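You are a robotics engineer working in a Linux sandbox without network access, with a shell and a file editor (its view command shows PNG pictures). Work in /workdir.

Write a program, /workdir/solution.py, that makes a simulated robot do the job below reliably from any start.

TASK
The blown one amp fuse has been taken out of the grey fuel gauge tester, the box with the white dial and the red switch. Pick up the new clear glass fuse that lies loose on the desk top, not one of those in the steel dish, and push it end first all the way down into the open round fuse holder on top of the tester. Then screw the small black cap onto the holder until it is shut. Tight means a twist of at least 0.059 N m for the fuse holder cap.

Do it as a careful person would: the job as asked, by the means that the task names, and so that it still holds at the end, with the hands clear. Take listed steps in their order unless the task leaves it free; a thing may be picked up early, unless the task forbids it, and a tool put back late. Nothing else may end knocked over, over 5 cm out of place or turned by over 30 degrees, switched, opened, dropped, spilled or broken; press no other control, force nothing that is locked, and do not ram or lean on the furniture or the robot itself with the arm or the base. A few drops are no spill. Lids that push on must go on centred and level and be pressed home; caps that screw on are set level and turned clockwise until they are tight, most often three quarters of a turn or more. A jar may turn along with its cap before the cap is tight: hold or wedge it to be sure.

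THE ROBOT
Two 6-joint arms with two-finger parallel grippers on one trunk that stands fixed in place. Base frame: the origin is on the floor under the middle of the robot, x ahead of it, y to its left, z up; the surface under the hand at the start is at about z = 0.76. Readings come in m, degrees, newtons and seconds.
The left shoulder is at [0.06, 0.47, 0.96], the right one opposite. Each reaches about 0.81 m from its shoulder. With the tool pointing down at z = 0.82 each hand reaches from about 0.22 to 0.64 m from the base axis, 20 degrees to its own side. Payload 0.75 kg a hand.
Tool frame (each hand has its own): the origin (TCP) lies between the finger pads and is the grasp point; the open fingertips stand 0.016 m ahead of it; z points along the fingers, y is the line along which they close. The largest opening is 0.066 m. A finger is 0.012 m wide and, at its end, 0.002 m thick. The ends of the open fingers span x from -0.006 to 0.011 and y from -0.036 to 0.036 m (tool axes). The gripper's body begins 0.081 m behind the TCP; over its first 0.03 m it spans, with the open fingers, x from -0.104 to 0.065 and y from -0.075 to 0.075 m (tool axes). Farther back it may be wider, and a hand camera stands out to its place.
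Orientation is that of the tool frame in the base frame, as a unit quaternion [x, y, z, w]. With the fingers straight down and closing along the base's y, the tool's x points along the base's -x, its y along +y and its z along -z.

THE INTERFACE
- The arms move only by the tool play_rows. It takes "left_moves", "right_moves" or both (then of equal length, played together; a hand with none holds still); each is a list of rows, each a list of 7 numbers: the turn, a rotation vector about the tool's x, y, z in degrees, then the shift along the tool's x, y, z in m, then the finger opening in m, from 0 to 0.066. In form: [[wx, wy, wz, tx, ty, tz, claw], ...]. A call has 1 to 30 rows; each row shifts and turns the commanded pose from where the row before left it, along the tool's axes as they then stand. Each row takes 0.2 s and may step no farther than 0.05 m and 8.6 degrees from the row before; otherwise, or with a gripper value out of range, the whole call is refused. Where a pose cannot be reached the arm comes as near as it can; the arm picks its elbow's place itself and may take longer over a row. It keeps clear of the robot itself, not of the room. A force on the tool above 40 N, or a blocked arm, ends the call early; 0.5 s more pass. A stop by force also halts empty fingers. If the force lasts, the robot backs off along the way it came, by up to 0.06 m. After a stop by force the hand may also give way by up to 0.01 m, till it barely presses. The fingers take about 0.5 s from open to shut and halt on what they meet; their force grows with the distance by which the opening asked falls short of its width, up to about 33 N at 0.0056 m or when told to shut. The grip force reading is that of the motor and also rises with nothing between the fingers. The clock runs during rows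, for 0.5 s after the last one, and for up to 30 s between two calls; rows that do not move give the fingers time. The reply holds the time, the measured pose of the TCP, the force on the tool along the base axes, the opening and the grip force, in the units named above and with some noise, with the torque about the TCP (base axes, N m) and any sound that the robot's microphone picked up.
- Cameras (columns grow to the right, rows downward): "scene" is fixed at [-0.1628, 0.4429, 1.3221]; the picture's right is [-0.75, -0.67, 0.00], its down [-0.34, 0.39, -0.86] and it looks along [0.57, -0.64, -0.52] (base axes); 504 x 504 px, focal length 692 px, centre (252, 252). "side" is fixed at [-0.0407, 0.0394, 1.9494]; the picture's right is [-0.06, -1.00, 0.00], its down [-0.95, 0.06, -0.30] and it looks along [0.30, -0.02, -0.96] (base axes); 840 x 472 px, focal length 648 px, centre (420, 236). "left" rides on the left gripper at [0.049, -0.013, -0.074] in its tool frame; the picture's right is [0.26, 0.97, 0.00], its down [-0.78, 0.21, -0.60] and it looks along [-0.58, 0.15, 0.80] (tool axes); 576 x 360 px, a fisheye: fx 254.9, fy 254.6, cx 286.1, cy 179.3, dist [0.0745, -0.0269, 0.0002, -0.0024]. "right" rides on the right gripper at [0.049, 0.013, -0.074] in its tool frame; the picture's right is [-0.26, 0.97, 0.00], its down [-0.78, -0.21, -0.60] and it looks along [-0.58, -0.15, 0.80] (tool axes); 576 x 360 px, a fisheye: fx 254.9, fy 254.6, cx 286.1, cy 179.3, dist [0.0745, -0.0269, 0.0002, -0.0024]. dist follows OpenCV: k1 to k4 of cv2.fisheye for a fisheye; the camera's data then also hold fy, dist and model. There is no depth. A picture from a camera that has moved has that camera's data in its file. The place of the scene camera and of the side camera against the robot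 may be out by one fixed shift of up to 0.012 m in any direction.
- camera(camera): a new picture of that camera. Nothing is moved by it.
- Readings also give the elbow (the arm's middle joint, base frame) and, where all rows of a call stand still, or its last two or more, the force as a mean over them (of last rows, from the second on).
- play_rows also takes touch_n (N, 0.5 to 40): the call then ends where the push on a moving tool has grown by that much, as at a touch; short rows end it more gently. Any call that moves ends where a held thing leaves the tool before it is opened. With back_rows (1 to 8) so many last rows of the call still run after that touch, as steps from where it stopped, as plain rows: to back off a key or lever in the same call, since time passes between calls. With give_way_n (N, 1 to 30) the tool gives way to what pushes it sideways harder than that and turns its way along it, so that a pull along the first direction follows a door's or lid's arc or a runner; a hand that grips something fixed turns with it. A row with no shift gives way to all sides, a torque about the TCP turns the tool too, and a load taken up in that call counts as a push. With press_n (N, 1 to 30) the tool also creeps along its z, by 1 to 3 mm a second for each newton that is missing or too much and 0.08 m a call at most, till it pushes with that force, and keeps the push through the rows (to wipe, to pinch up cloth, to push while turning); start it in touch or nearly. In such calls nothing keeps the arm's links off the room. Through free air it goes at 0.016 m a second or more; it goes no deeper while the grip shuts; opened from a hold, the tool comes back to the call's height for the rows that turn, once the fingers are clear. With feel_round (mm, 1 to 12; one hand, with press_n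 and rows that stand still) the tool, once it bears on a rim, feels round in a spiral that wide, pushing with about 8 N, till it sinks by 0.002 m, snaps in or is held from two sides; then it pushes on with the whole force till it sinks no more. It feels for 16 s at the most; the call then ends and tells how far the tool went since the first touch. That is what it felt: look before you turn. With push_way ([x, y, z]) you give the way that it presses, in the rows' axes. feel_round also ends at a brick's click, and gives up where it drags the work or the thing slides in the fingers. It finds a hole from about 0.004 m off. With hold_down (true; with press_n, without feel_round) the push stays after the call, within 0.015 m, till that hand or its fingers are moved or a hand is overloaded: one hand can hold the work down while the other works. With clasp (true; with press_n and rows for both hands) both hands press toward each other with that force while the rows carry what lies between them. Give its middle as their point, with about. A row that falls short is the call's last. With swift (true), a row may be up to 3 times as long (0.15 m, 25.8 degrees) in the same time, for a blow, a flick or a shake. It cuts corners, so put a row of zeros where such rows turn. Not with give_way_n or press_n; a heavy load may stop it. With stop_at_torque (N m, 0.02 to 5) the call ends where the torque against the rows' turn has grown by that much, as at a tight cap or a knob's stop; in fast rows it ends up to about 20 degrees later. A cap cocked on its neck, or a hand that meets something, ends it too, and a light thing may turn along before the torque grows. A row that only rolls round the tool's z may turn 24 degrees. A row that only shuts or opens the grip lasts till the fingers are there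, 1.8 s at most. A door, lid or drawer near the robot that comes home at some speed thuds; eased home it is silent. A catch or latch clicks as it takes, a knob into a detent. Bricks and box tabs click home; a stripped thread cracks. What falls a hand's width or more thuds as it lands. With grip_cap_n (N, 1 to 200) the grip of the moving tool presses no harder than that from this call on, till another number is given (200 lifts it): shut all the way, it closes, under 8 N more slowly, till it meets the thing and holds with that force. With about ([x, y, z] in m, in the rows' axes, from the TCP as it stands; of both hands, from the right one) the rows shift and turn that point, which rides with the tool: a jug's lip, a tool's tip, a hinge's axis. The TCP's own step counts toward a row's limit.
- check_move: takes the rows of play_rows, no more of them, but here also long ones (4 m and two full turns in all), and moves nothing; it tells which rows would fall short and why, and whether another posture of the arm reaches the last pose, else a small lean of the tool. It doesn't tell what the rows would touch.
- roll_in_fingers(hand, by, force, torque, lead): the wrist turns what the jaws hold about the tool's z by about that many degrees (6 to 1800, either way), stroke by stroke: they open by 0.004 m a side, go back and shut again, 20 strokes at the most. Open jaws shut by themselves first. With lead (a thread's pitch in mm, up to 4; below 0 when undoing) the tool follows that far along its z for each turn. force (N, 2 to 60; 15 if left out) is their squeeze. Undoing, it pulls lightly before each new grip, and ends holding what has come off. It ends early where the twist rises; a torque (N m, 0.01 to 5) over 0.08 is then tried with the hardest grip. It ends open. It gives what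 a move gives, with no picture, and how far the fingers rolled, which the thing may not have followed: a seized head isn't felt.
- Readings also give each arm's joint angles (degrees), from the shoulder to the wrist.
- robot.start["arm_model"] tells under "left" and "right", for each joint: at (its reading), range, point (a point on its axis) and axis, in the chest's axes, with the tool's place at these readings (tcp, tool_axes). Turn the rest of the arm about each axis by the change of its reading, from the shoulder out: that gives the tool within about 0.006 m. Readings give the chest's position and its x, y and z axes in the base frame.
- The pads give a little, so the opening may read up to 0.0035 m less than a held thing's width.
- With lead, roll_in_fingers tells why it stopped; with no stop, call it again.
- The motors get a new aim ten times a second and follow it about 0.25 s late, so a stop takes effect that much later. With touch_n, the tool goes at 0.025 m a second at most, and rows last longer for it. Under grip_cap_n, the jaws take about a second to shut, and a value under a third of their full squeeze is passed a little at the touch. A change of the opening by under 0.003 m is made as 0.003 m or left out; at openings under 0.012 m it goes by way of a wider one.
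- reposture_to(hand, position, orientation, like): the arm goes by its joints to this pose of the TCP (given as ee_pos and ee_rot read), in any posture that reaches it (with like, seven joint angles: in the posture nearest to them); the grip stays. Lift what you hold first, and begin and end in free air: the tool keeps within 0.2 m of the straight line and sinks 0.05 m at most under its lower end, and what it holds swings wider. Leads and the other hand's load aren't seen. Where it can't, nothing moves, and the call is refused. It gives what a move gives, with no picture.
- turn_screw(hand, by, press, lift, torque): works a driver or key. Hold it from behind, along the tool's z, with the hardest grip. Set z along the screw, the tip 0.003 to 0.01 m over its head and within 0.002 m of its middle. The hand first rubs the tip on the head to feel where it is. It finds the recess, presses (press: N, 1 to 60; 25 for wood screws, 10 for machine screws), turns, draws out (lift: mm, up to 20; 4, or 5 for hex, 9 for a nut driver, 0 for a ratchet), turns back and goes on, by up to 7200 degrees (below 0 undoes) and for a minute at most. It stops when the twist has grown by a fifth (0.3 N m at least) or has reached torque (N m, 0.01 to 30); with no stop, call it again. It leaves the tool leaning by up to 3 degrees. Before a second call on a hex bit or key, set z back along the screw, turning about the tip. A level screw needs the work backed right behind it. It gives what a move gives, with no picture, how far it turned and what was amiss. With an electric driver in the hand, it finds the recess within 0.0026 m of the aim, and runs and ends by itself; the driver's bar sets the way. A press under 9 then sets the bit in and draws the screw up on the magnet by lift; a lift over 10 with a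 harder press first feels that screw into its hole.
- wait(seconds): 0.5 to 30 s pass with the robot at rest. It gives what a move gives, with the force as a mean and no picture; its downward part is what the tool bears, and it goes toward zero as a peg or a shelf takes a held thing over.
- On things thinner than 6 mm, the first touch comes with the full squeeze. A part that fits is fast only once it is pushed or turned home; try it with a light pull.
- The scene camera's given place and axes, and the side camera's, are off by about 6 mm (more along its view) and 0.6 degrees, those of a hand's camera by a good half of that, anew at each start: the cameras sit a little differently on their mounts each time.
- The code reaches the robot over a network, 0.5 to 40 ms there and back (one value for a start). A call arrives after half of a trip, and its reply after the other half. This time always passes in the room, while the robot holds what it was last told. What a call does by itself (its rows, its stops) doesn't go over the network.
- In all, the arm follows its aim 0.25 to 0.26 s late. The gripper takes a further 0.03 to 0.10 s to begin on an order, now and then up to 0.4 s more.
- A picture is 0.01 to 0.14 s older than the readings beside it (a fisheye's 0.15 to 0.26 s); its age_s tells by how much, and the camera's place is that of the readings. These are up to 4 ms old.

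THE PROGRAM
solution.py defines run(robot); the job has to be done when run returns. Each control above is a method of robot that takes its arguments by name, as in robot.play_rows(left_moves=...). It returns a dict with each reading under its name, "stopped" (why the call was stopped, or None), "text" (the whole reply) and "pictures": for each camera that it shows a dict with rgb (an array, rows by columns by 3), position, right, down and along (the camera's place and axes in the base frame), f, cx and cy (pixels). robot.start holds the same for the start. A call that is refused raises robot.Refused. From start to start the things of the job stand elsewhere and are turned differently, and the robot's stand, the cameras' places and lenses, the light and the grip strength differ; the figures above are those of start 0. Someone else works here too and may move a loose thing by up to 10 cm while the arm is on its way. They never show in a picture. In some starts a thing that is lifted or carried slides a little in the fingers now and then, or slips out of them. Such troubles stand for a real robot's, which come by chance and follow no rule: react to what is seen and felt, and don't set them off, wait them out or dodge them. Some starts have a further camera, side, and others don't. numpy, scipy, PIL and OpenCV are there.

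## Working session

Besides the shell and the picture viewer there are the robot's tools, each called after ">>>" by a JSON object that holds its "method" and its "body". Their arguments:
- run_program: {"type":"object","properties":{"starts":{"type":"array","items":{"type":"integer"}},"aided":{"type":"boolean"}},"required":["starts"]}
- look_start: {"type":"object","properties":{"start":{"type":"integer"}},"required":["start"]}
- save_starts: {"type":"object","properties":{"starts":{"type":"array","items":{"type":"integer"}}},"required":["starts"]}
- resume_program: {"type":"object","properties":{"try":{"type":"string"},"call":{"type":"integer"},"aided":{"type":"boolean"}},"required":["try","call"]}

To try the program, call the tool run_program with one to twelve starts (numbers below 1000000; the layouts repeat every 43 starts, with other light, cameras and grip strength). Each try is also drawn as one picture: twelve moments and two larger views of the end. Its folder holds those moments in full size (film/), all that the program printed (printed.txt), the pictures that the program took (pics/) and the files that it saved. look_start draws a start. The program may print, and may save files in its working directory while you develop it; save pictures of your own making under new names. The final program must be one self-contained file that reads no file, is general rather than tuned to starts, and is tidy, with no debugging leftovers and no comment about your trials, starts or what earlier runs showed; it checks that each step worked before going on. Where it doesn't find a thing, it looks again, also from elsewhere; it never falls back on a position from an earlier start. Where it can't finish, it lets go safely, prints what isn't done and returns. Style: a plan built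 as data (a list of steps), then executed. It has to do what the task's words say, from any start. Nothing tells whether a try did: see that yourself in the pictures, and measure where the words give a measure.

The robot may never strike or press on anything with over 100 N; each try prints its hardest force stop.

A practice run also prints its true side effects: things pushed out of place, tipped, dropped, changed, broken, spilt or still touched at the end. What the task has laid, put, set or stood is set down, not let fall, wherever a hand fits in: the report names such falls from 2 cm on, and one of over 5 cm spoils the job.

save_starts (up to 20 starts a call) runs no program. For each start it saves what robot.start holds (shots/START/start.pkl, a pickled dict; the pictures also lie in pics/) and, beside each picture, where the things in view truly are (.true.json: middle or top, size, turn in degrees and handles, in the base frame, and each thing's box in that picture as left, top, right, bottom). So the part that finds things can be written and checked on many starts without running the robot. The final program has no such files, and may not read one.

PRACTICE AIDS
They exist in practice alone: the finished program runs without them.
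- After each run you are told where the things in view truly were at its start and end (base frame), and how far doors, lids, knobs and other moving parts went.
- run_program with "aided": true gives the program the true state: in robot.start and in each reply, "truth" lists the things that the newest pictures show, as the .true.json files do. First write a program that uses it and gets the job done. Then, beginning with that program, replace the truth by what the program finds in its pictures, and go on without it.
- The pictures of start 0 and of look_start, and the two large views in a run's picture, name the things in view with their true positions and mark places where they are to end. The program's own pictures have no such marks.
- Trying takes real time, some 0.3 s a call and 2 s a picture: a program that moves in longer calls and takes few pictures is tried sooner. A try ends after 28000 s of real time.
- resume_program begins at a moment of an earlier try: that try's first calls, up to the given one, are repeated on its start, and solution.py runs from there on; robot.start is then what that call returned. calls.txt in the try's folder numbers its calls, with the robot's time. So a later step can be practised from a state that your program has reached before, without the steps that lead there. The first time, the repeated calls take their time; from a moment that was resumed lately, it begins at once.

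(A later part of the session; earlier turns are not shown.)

View /workdir/view/a.png

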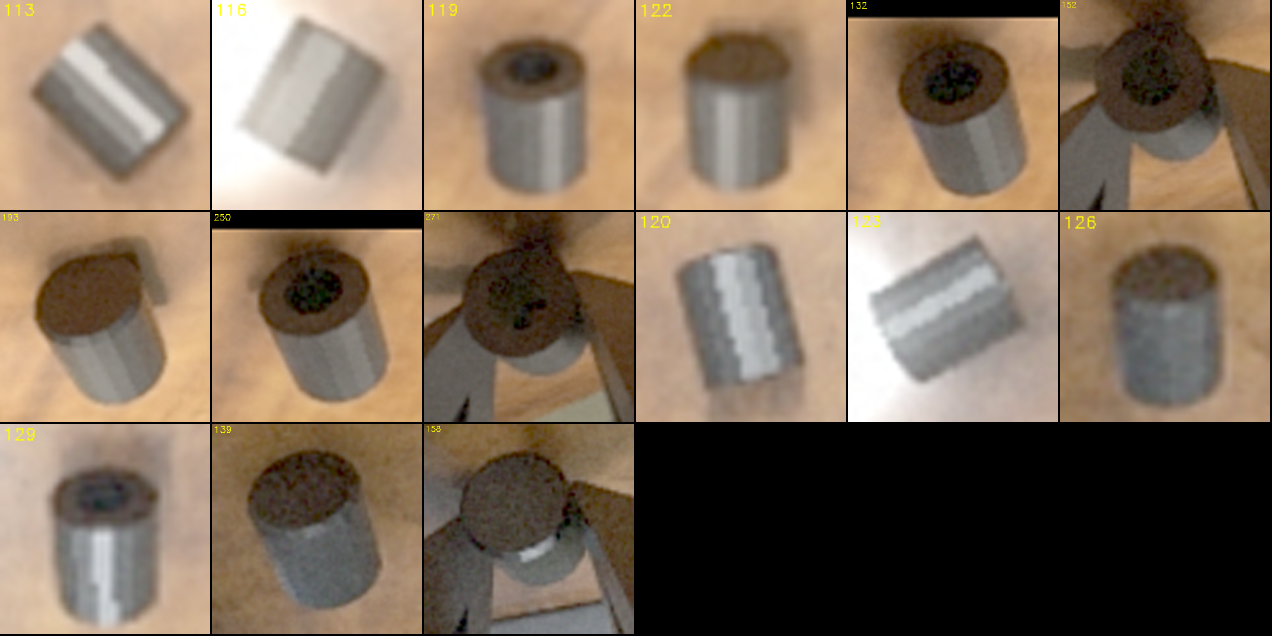

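```bash
cd /workdir && ls && wc -l parts/*.py && cat dev/build.sh && cat parts/10_geometry.py parts/20_views.py
```

```text
__pycache__
dev
parts
pics
runs
shots
solution.py
start0
tools_truth.py
view
  175 parts/10_geometry.py
   99 parts/20_views.py
  117 parts/30_panel.py
  124 parts/40_finders.py
  224 parts/50_arm.py
  198 parts/60_bench.py
  117 parts/70_planner.py
  352 parts/80_job.py
 1406 total
#!/bin/sh
# build.sh experiment.py : parts + experiment + logger
cd /workdir; cat parts/[1-8]*.py "$1" dev/logger.py > solution.py; python3 -m py_compile solution.py
"""Puts the new fuse into the fuel gauge tester and screws the holder's cap on.

Each arm first calibrates itself on the tester's printed panel, because the motor readings are degrees off.
Fuse and cap are then measured with the hand cameras, and are passed from arm to arm by way of the desk
where one arm cannot reach both them and the holder. Lengths are in metres, angles in radians.
"""
from collections import namedtuple
from itertools import product

import cv2
import numpy as np
from scipy.spatial.transform import Rotation

MM = 0.001
DEG = np.pi / 180
UP = np.array([0.0, 0.0, 1.0])
HANDS = ("left", "right")

DESK_Z = 0.76
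PANEL_Z = DESK_Z + 0.05
FUSE_LENGTH, FUSE_RADIUS, FUSE_FACE, FUSE_END = 32 * MM, 3.2 * MM, 2.9 * MM, 6 * MM
CAP_HEIGHT, CAP_RADIUS, CAP_FACE = 20 * MM, 8.5 * MM, 7.3 * MM
FUSE_TOP, CAP_SEAT = 16 * MM, 2 * MM  # over the panel: the top of a fuse that is home, and the rim of the loose cap
SAFE_Z = DESK_Z + 0.11
WIDE_OPEN = 0.066


class Setback(Exception):
    """A step did not work out, but may be tried again."""


class Stopped(Setback):
    """The robot has ended a move early."""


class Moved(Setback):
    """Something is no longer where the step had planned for it."""


class Undone(Setback):
    """What the step before should have left is not there."""


# ---------------------------------------------------------------- geometry

def turn(vector):
    return cv2.Rodrigues(np.asarray(vector, float))[0]


def turn_between(start, end):
    """Rotation vector, in base axes, that takes one orientation to another."""
    return Rotation.from_matrix(end @ start.T).as_rotvec()


def about_y(angle):
    c, s = np.cos(angle), np.sin(angle)
    return np.array([[c, 0, s], [0, 1, 0], [-s, 0, c]])


def about_z(angle):
    c, s = np.cos(angle), np.sin(angle)
    return np.array([[c, -s, 0], [s, c, 0], [0, 0, 1]])


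def heading(yaw):
    return np.array([np.cos(yaw), np.sin(yaw), 0.0])


def bearing(vector):
    return np.arctan2(vector[1], vector[0])


def wrapped(angle):
    return (angle + np.pi) % (2 * np.pi) - np.pi


def flat(vector):
    return np.hypot(vector[..., 0], vector[..., 1])


def at_height(point, z):
    return np.array([point[0], point[1], z])


def tool_axes(yaw, lean=0.0):
    """Fingers down, the camera looking toward yaw; a positive lean points the fingers that way too."""
    return about_z(yaw) @ about_y(np.pi - lean)


def level_grid(centre, half_x, half_y, step):
    """Points of a level rectangle, as rows (along y) by columns (along x)."""
    nx, ny = round(half_x / step), round(half_y / step)
    x, y = np.meshgrid(np.arange(-nx, nx + 1) * step, np.arange(-ny, ny + 1) * step)
    return np.stack([x, y, np.zeros_like(x)], -1) + centre


def fit(errors, spread, start=None, rounds=8):
    """Robust least squares. Errors come as rows in units of their noise; spread is the parameters' own doubt."""
    x = np.zeros(len(spread)) if start is None else np.array(start, float)
    for _ in range(rounds):
        e = errors(x)
        size = np.linalg.norm(e, axis=-1, keepdims=True)
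        weight = (1 + (size / max(2, 2 * np.median(size) if size.size else 0)) ** 2) ** -0.5
        slopes = np.array([((errors(x + 1e-6 * unit) - e) * weight).ravel() * 1e6 for unit in np.eye(len(x))])
        change = np.linalg.solve(slopes @ slopes.T + np.diag(spread ** -2.0), slopes @ (e * weight).ravel() + x / spread ** 2)
        x -= change
        if np.abs(change).max() < 2e-5:
            break
    return x


# ---------------------------------------------------------------- the arms' kinematics

class Kinematics:
    """Waist, shoulder, elbow and a three-joint wrist, with the angles of the left arm mirrored."""

    UPPER_ARM = np.array([0.05955, 0.0, 0.3])
    FOREARM, HAND = 0.3, 0.1997
    USED = [0, 1, 3, 4, 5, 6]

    def __init__(self, hand, start):
        model = start["arm_model"][hand]
        self.sense = np.array([1, 1, 1, 1, 1, 1] if hand == "right" else [-1, 1, 1, -1, 1, -1])
        self.shoulder = np.array(start["chest position"]).round(3) + model["point"][1]
        self.limits = np.sort(np.array(model["range"])[self.USED] * self.sense[:, None]) * DEG

    def from_reading(self, angles):
        return np.array(angles)[self.USED] * self.sense * DEG

    def to_reading(self, joints):
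        return np.insert(joints * self.sense / DEG, 2, 0.0).tolist()

    def links(self, q):
        """Elbow, wrist, and the axes of the forearm and of the tool."""
        upper = about_z(q[0]) @ about_y(q[1])
        fore = upper @ about_y(q[2])
        elbow = self.shoulder + upper @ self.UPPER_ARM
        return elbow, elbow + fore[:, 2] * self.FOREARM, fore, fore @ about_z(q[3]) @ about_y(q[4]) @ about_z(q[5])

    def pose(self, q):
        _, wrist, _, axes = self.links(q)
        return wrist + axes[:, 2] * self.HAND, axes

    def slopes(self, q):
        """For each joint, how the tool shifts and turns with it."""
        elbow, wrist, fore, axes = self.links(q)
        spindles = np.array([UP, fore[:, 1], fore[:, 1], fore[:, 2], fore @ heading(q[3] + np.pi / 2), axes[:, 2]])
        pivots = np.array([self.shoulder, self.shoulder, elbow, wrist, wrist, wrist])
        return np.c_[np.cross(spindles, wrist + axes[:, 2] * self.HAND - pivots), spindles]

    def levers(self, q):
        """Lever arms of the hand's weight about elbow, forearm and wrist, which the links sag with."""
        elbow, wrist, fore, axes = self.links(q)
        weight = wrist + 0.08 * axes[:, 2] - 0.015 * axes[:, 0]
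        pitch = fore @ heading(q[3] + np.pi / 2)
        return np.array([(weight - point) @ [axis[1], -axis[0], 0]
                         for point, axis in ((elbow, fore[:, 1]), (wrist, fore[:, 2]), (wrist, pitch))])

    def joints(self, position, axes, near=None, stretch=False):
        """The posture with the elbow up for a pose of the tool. Beyond reach: None, or the arm stretched toward it."""
        wrist = position - axes[:, 2] * self.HAND - self.shoulder
        upper, crank = np.linalg.norm(self.UPPER_ARM), np.arctan2(self.UPPER_ARM[0], self.UPPER_ARM[2])
        cosine = (wrist @ wrist - upper ** 2 - self.FOREARM ** 2) / (2 * upper * self.FOREARM)
        if abs(cosine) > 1 and not stretch:
            return None
        cosine = np.clip(cosine, -1, 1)
        bend, waist = np.arccos(cosine), bearing(wrist)
        lift = np.arctan2(flat(wrist), wrist[2]) - np.arctan2(self.FOREARM * np.sin(bend), upper + self.FOREARM * cosine)
        m = (about_z(waist) @ about_y(lift + bend)).T @ axes
        postures = [np.array([waist, lift - crank, bend + crank, np.arctan2(s * m[1, 2], s * m[0, 2]),
                              s * np.arccos(np.clip(m[2, 2], -1, 1)), np.arctan2(s * m[2, 1], -s * m[2, 0])])
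                    for s in (1, -1)]
        return postures[0] if near is None else min(postures, key=lambda q: np.abs(q - near).sum())


# ---------------------------------------------------------------- pictures

class View:
    """A picture and where it was taken from."""

    def __init__(self, picture):
        self.rgb = np.asarray(picture["rgb"], np.float32)
        self.focal = np.array([picture["f"], picture.get("fy", picture["f"])])
        self.centre = np.array([picture["cx"], picture["cy"]])
        self.fisheye = np.array(picture["dist"]) if picture.get("model") == "fisheye" else None
        self.position = np.array(picture["position"], float)
        self.axes = Rotation.from_matrix(np.array([picture[k] for k in ("right", "down", "along")]).T).as_matrix()
        self.clear = np.ones(self.rgb.shape[:2], np.uint8)
        if self.fisheye is not None:
            rows, columns = np.indices(self.clear.shape)
            self.clear[np.hypot(columns - self.centre[0], rows - self.centre[1]) > 1.08 * self.focal[0]] = 0

    def project(self, local):
        """Pixels of points that are given in the camera's own axes."""
        if self.fisheye is None:
            return self.centre + self.focal * local[..., :2] / np.maximum(local[..., 2:], 1e-6)
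        radius = flat(local)[..., None] + 1e-12
        angle = np.minimum(np.arctan2(radius, local[..., 2:]), 1.5)
        bent = angle * np.polyval(np.r_[self.fisheye[::-1], 1], angle ** 2)
        return self.centre + self.focal * local[..., :2] * bent / radius

    def pixels(self, points):
        return self.project((points - self.position) @ self.axes)

    def sample(self, points, image=None):
        """Colours at a grid of points in the room, and which of them the picture shows."""
        where = np.clip(self.pixels(points), -9, 9999).astype(np.float32)
        colours = cv2.remap(self.rgb if image is None else image, where, None, cv2.INTER_LINEAR,
                            borderMode=cv2.BORDER_REPLICATE)
        return colours, cv2.remap(self.clear, where, None, cv2.INTER_NEAREST) > 0

    def outline(self, points):
        """The convex outline of a body in the picture."""
        return cv2.convexHull(np.clip(self.pixels(points), -3000, 3000).astype(np.float32))[:, 0]

    def hide(self, points, margin=4):
        """Marks the part of the picture that a convex body covers."""
        outline = self.outline(points).round().astype(np.int32)
        cv2.fillConvexPoly(self.clear, outline, 0)
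        cv2.polylines(self.clear, [outline], True, 0, 2 * margin)

    def border(self, points):
        """Evenly spaced pixels on the outline of a convex body, and the way out at each."""
        ring = self.outline(points)
        ring = np.r_[ring, ring[:1]]
        run = np.r_[0, np.cumsum(flat(np.diff(ring, axis=0)))]
        ring = np.stack([np.interp(np.linspace(0, run[-1], 90, endpoint=False), run, c) for c in ring.T], -1)
        along = np.roll(ring, -1, 0) - np.roll(ring, 1, 0)
        return ring, along[:, ::-1] * [1, -1] / flat(along)[:, None]

    def tones(self, *pixels):
        return np.log(cv2.remap(self.rgb, np.array(pixels, np.float32), None, cv2.INTER_LINEAR) + 12)

    def contrast(self, points):
        """How strong an edge runs along the outline of a convex body."""
        ring, out = self.border(points)
        outer, inner = self.tones(ring + out, ring - out)
        return np.tanh(np.linalg.norm(outer - inner, axis=-1) / 0.6).mean()

    def evenness(self, points):
        """How well a flat face, which is all of one tone, stands out from what surrounds it."""
        ring, out = self.border(points)
        middle = ring.mean(0)
        outer, *inner = self.tones(ring + out, *[middle + share * (ring - out - middle) for share in (1, 0.7, 0.35)])
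        tone, spread = np.mean(inner, (0, 1)), np.linalg.norm(np.std(inner, (0, 1)))
        return np.tanh(np.linalg.norm(outer - tone, axis=-1) / (2 * spread + 0.15)).mean()


def settle(score, reach, step):
    """The highest value of a function of two offsets within a reach, and these offsets."""
    offsets = np.zeros(2)
    for half, stride in ((reach, step), (step, step / 4)):
        grid = level_grid(0, *np.broadcast_to(half, 2), stride)[..., :2].reshape(-1, 2) + offsets
        scores = [score(cell) for cell in grid]
        offsets = grid[np.argmax(scores)]
    return max(scores), offsets


def blurred(image, sigma):
    return cv2.GaussianBlur(image, (0, 0), sigma)


def summit(scores):
    """Height of a score map's peak and its offset (x, y) from the middle, between the cells."""
    y, x = np.unravel_index(np.argmax(scores), scores.shape)
    if not (0 < y < scores.shape[0] - 1 and 0 < x < scores.shape[1] - 1):
        return -1.0, np.zeros(2)
    m = scores[y - 1:y + 2, x - 1:x + 2].astype(float)
    mixed = (m[2, 2] + m[0, 0] - m[2, 0] - m[0, 2]) / 4
    bend = -np.array([[m[1, 2] + m[1, 0] - 2 * m[1, 1], mixed], [mixed, m[2, 1] + m[0, 1] - 2 * m[1, 1]]])
    shift = np.linalg.lstsq(bend, [(m[1, 2] - m[1, 0]) / 2, (m[2, 1] - m[0, 1]) / 2], rcond=None)[0]
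    return m[1, 1], np.array([x, y]) - (np.array(scores.shape[::-1]) - 1) / 2 + np.clip(shift, -1, 1)
```

```bash
cd /workdir && cat parts/30_panel.py parts/40_finders.py
```

```text
# ---------------------------------------------------------------- the tester

class Panel:
    """A drawing of the tester's top. Its table is in mm from the fuse holder, with x away from the dial."""

    STEP = 0.25 * MM
    MIDDLE = np.array([-51.0, 18.0, 0.0]) * MM
    GLYPHS = {"F": "00 06 46,03 33", "E": "40 00 06 46,03 43", "L": "06 00 40", "U": "06 01 10 30 41 46",
              "S": "01 10 30 41 42 04 05 16 36 45", "N": "00 06 40 46", "O": "01 05 16 36 45 41 30 10 01",
              "D": "00 06 26 44 42 20 00", "R": "00 06 36 45 44 33 03,23 40", "A": "00 26 40,12 32",
              "1": "05 26 20,00 40", "2": "05 16 36 45 44 00 40", "/": "00 46"}
    # text, grey, bottom and top, left and right of each letter
    LABELS = [("FUSE1A", 215, (-18.8, -15.0), (-9.7, -7.0, -5.8, -2.7, -1.4, 2.0, 3.4, 6.3, 9.4, 12.1, 13.0, 16.6)),
              ("ONOFF", 215, (-18.5, -14.8), (-54.8, -51.1, -49.7, -46.5, -41.1, -37.5, -36.1, -32.6, -32.0, -29.0)),
              ("SENDER", 215, (46.3, 49.8),
               (-49.7, -46.8, -45.5, -42.7, -41.4, -38.7, -37.2, -34.0, -32.7, -29.9, -28.6, -25.7)),
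              ("FUEL", 70, (-1.4, 1.8), (-96.5, -94.3, -93.1, -90.4, -89.0, -86.7, -85.0, -83.1)),
              ("1/2", 70, (26.5, 29.5), (-92.6, -90.8, -89.8, -89.3, -88.3, -86.5)),
              ("F", 50, (19.0, 23.6), (-76.9, -73.7)),
              ("E", 50, (19.2, 23.6), (-105.4, -102.1))]
    DISCS = [((-89.6, 18.8), 31, 60), ((-89.6, 18.8), 28, 210), ((-90, 9.3), 2.9, 50), ((-40.8, 24.2), 3, 35),
             ((0, 0), 9, 50), ((0, 0), 4.2, 20)]
    TICKS = [(-89.5, 34.2, -89.4, 38.1), (-78.8, 32.0, -77.3, 35.4), (-70.4, 25.1, -67.4, 27.6),
             (-100.0, 32.0, -101.5, 35.5), (-90.0, 9.3, -111.5, 28.0)]
    # x, y, z, half width and half height of the marks that are tracked
    MARKS = np.array([(-6.5, -17, 0, 5.5, 4.5), (2.5, -17, 0, 5, 4.5), (13, -17, 0, 5.5, 4.5), (-50.5, -16.5, 0, 6.5, 4.5),
                      (-35, -16.5, 0, 8, 4.5), (-45.5, 48, 0, 7, 4.5), (-32, 48, 0, 7, 4.5), (-90, 0, 0.2, 9, 4),
                      (-89.5, 28, 0.2, 5.5, 4), (-75.5, 21.5, 0.2, 4, 4.5), (-89.5, 36, 0.2, 3, 4),
                      (-78, 33.5, 0.2, 3.5, 4), (-100.75, 33.5, 0.2, 3.5, 4), (-90, 9.25, 2, 4.5, 4.5)]) * MM

    def __init__(self):
        self.corner = level_grid(self.MIDDLE, 0.095, 0.095, self.STEP)[0, 0, :2]
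        self.image = np.full((761, 761, 3), (135, 80, 40), np.uint8)
        cv2.rectangle(self.image, *self.cells((-124.5, -23), (22.5, 59.5)), (85, 85, 80), -1, cv2.LINE_AA, 4)
        cv2.rectangle(self.image, *self.cells((-21.5, 29.5), (7.5, 50)), (25, 25, 25), -1, cv2.LINE_AA, 4)
        cv2.rectangle(self.image, *self.cells((-50.7, -6.4), (-30.5, 6.2)), (170, 40, 30), -1, cv2.LINE_AA, 4)
        for middle, radius, grey in self.DISCS:
            cv2.circle(self.image, *self.cells(middle), round(16 * radius * MM / self.STEP), (grey,) * 3, -1, cv2.LINE_AA, 4)
        for tick in self.TICKS:
            self.stroke([tick[:2], tick[2:]], 50)
        for text, grey, (bottom, top), edges in self.LABELS:
            for letter, left, right in zip(text, edges[::2], edges[1::2]):
                for line in self.GLYPHS[letter].split(","):
                    self.stroke([(left + (right - left) * int(x) / 4, bottom + (top - bottom) * int(y) / 6)
                                 for x, y in line.split()], grey)
        self.image = self.image.astype(np.float32)
        soft = blurred(self.image[..., 1], 2.0)
        self.patches = [self.sample(level_grid(m[:3], m[3], m[4], self.STEP), soft) for m in self.MARKS]

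    def cells(self, *points):
        return [tuple(int(v) for v in np.round(16 * (np.array(p) * MM - self.corner) / self.STEP)) for p in points]

    def stroke(self, points, grey):
        cv2.polylines(self.image, [np.array(self.cells(*points), np.int32)], False, (grey,) * 3, 2, cv2.LINE_AA, 4)

    def sample(self, points, image):
        return cv2.remap(image, ((points[..., :2] - self.corner) / self.STEP).astype(np.float32), None,
                         cv2.INTER_LINEAR, borderMode=cv2.BORDER_REPLICATE)

    @staticmethod
    def pattern(colours, shown, step):
        """Local contrast of brightness and of redness, which hardly depends on the light."""
        logs = np.log(colours + 15)
        both = np.dstack([logs[..., 1], 1.5 * (logs[..., 0] - logs[..., 1])])
        weight = shown[..., None].astype(np.float32)
        around = blurred(both * weight, 0.008 / step) / (blurred(weight, 0.008 / step)[..., None] + 1e-3)
        return np.clip(both - around, -0.5, 0.5) * weight

    def search(self, view, middle, reach, yaws, step):
        """The best match of the whole panel with its middle near a point: score, holder's place and yaw."""
        colours, shown = view.sample(level_grid(at_height(middle, PANEL_Z), reach + 0.086, reach + 0.086, step / 2))
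        colours, shown = blurred(colours, 0.8)[::2, ::2], shown[::2, ::2]
        seen, drawing = self.pattern(colours, shown, step), blurred(self.image, 0.5 * step / self.STEP)
        energy, offsets, best = (seen ** 2).sum(-1), level_grid(0, 0.086, 0.086, step), (0.0, None, None)
        for yaw in yaws:
            local = offsets @ about_z(yaw)
            inside = ((np.abs(local[..., 0]) < 0.075) & (np.abs(local[..., 1]) < 0.042)).astype(np.float32)
            wanted = self.pattern(self.sample(local + self.MIDDLE, drawing), inside > 0, step)
            power = (wanted ** 2).sum()
            score, offset = summit(cv2.matchTemplate(seen, wanted, cv2.TM_CCORR)
                                   / np.sqrt(power * (cv2.matchTemplate(energy, inside, cv2.TM_CCORR) + 0.1 * power)))
            if score > best[0]:
                best = score, at_height(middle, PANEL_Z) + np.r_[offset * step, 0] - about_z(yaw) @ self.MIDDLE, yaw
        return best

    def match(self, view, holder, axes, slack):
        """The marks that are found within slack of where they should be: their panel points and pixels."""
        green, points, pixels = np.ascontiguousarray(view.rgb[..., 1]), [], []
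        for mark, patch in zip(self.MARKS, self.patches):
            window, shown = view.sample(level_grid(mark[:3], mark[3] + slack, mark[4] + slack, self.STEP) @ axes.T + holder, green)
            score, offset = summit(cv2.matchTemplate(window, patch, cv2.TM_CCOEFF_NORMED))
            x, y = np.round(offset + slack / self.STEP).astype(int)
            if score > 0.68 and shown[y:y + patch.shape[0], x:x + patch.shape[1]].all():
                points.append(mark[:3])
                pixels.append(view.pixels(axes @ (mark[:3] + np.r_[offset * self.STEP, 0]) + holder))
        return np.reshape(points, (-1, 3)), np.reshape(pixels, (-1, 2))

    def follow(self, view, holder, yaw, doubt):
        """Locks onto the marks from a rough guess. Returns the holder's place, the panel's axes, points and pixels."""
        spread = np.r_[[doubt] * 3, [4 * doubt] * 3]

        def placed(x):
            axes = turn(x[3:]) @ about_z(yaw)
            return holder + x[:3] + (about_z(yaw) - axes) @ self.MIDDLE, axes

        def errors(x):
            place, axes = placed(x)
            return view.pixels(points @ axes.T + place) - pixels

        x = np.zeros(6)
        for slack, noise in ((4 * MM, 1.0), (2 * MM, 0.4), (1 * MM, 0.2)):
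            points, pixels = self.match(view, *placed(x), slack)
            x = fit(lambda x: errors(x) / noise, spread, x)
        good = flat(errors(x)) < 0.7
        return *placed(x), points[good], pixels[good]


# ---------------------------------------------------------------- fuse and cap

def standing(axis):
    return abs(axis[2]) > 0.7


def at_rest(axis):
    """The direction in which a thing ends up when it is let go on the desk."""
    return np.sign(axis[2]) * UP if standing(axis) else heading(bearing(axis))


def cylinder(middle, axis, radius, length):
    """Points on the two rims of a cylinder."""
    across = np.cross(axis, np.eye(3)[np.argmin(np.abs(axis))])
    across /= np.linalg.norm(across)
    angles = np.arange(32)[:, None] * np.pi / 16
    rim = radius * (np.cos(angles) * across + np.sin(angles) * np.cross(axis, across))
    return middle + np.r_[rim - axis * length / 2, rim + axis * length / 2]


def unlike_wood(view, points, step, span):
    """How grey (0 to 1) and how dark each point of a level grid is against the wood within a span round it."""
    colours, shown = view.sample(points)
    logs = np.log(colours + 6)
    maps = np.dstack([logs[..., 0] - logs[..., 2] + 0.5, logs[..., 0] - 2, logs[..., 0]])
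    usual = cv2.medianBlur(np.clip(maps * 70, 0, 255).astype(np.uint8), round(span / step) // 2 * 2 + 1) / 70
    warmth = usual[..., 0] - 0.5
    grey = (usual[..., 0] - maps[..., 0]) / np.maximum(warmth, 0.45)
    return grey.astype(np.float32), (usual[..., 1] - maps[..., 1]).astype(np.float32), warmth, shown


def bare_wood(view, points, step):
    """For each point of a level grid, how far round it a picture shows nothing but desk top."""
    colours, shown = view.sample(points)
    logs = np.log(blurred(colours, 0.7) + 6)
    tint = np.dstack([logs[..., :1] - logs[..., 1:], logs[..., 0] - 2.8])
    warm = shown & (tint[..., 1] > 0.4) & (tint[..., 2] > 0.8)
    if not warm.any():
        return np.zeros(shown.shape)
    wood = shown & (np.abs(tint / np.median(tint[warm], 0) - 1) < 0.6).all(-1)
    return cv2.distanceTransform(np.pad(wood, 1).astype(np.uint8), cv2.DIST_L2, 3)[1:-1, 1:-1] * step


def peaks(scores, least, apart, most=4):
    """Row and column of the highest cells of a map that lie some cells apart."""
    scores, found = scores.copy(), []
    while len(found) < most and scores.max() > least:
        y, x = np.unravel_index(np.argmax(scores), scores.shape)
        found.append((y, x))
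        cv2.circle(scores, (int(x), int(y)), round(apart), 0, -1)
    return found


def spot_fuses(view, middle, reach, step):
    """Pairs of metal ends with bare wood all round, best first: score, middle and direction."""
    points = level_grid(at_height(middle, DESK_Z + FUSE_RADIUS), reach + 0.03, reach + 0.03, step)
    grey, dark, warmth, shown = unlike_wood(view, points, step, 0.021)
    metal = blurred(grey * (shown & (warmth > 0.2)), 1.6 * MM / step)
    clutter = np.where(shown, np.abs(blurred(grey, MM / step)) + 0.2 * np.abs(dark) + (warmth < 0.2), 0.15).astype(np.float32)
    offsets, half = level_grid(0, 0.028, 0.028, step), (FUSE_LENGTH - FUSE_END) / 2
    yaws, scores = np.arange(0, 180, 7.5) * DEG, []
    for yaw in yaws:
        along = heading(yaw)
        ends = [cv2.warpAffine(metal, np.c_[np.eye(2), side * half / step * along[:2]], metal.shape[::-1]) for side in (1, -1)]
        gap = flat(offsets - np.clip(offsets @ along, -half, half)[..., None] * along)
        ring = ((gap > 8 * MM) & (gap < 14 * MM)).astype(np.float32)
        scores.append(np.minimum(*ends) - 2 * np.sqrt(np.abs(cv2.filter2D(clutter ** 2, -1, ring / ring.sum()))))
    best, which = np.max(scores, 0), np.argmax(scores, 0)
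    return [(best[cell], points[cell], heading(yaws[which[cell]])) for cell in peaks(best, 0.02, 0.02 / step)]


def spot_caps(view, middle, reach, step):
    """Dark or grey patches of the cap's size with bare wood all round, best first: score, middle and direction."""
    points = level_grid(at_height(middle, DESK_Z + CAP_HEIGHT / 2), reach + 0.04, reach + 0.04, step)
    grey, dark, warmth, shown = unlike_wood(view, points, step, 0.055)
    colours = view.sample(points)[0]
    black = np.clip(np.maximum(grey, dark), 0, 1) * shown * (colours.min(-1) < 225)
    clutter = np.where(shown, np.maximum(black, (warmth < 0.1) & (colours[..., 0] < 200)), 0.3).astype(np.float32)
    body = np.zeros((2 * round(0.06 / step) + 1,) * 2, np.float32)
    found = []
    for cell in peaks(blurred(black, 4 * MM / step) - 1.5 * blurred(clutter, 20 * MM / step), 0.2, 0.02 / step, 8):
        rims = cylinder(points[cell], UP, CAP_RADIUS, CAP_HEIGHT) - view.position
        shade = rims * (points[cell] - view.position)[2] / rims[:, 2:] + view.position - points[cell]
        corners = cv2.convexHull((shade[:, :2] / step + len(body) // 2).round().astype(np.int32))
        inside = cv2.fillConvexPoly(0 * body, corners, 1)
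        gap = cv2.distanceTransform((inside == 0).astype(np.uint8), cv2.DIST_L2, 3) * step
        ring = ((gap > 2 * MM) & (gap < 10 * MM)).astype(np.float32)
        scores = cv2.filter2D(black, -1, inside / inside.sum()) - 2 * cv2.filter2D(clutter, -1, ring / ring.sum())
        scores[flat(points - points[cell]) > 0.01] = 0
        found += [(scores[best], points[best], -UP) for best in peaks(scores, 0.15, 1, 1)]
    return sorted(found, key=lambda item: -item[0])


def measure_fuse(view, middle, reach):
    """Middle and direction of a fuse that lies near a point, or None."""
    found = spot_fuses(view, middle, reach, 0.8 * MM)
    if not found or found[0][0] < 0.12:
        return None
    _, middle, along = found[0]
    ends = []
    for side in (1, -1):
        guess = middle + side * along * (FUSE_LENGTH - FUSE_END) / 2
        points = level_grid(guess, 0.018, 0.018, 0.4 * MM)
        grey = unlike_wood(view, points, 0.4 * MM, 0.021)[0]
        weight = np.clip(grey - 0.25, 0, 0.3) * (flat(points - guess) < 6 * MM) + 1e-6
        ends.append((points * weight[..., None]).sum((0, 1)) / weight.sum())
    return np.mean(ends, 0), heading(bearing(ends[0] - ends[1]))


def measure_cap(view, middle, reach):
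    """Middle and direction of a cap that stands or lies near a point, or None."""
    found = spot_caps(view, middle, reach, 1.2 * MM)
    if not found or found[0][0] < 0.36:
        return None
    fits = []
    for axis in [-UP] + [heading(yaw) for yaw in np.arange(0, 180, 10) * DEG]:
        middle = at_height(found[0][1], DESK_Z + (CAP_HEIGHT / 2 if standing(axis) else CAP_RADIUS))
        body = cylinder(middle, axis, CAP_RADIUS, CAP_HEIGHT)
        contrast, offset = settle(lambda x: view.contrast(body + np.r_[x, 0]), 4 * MM, (0.6 if standing(axis) else 1) * MM)
        fits.append((contrast + 0.03 * standing(axis), middle + np.r_[offset, 0], axis))
    contrast, middle, axis = max(fits, key=lambda item: item[0])
    return (middle, axis) if contrast > 0.43 else None
```

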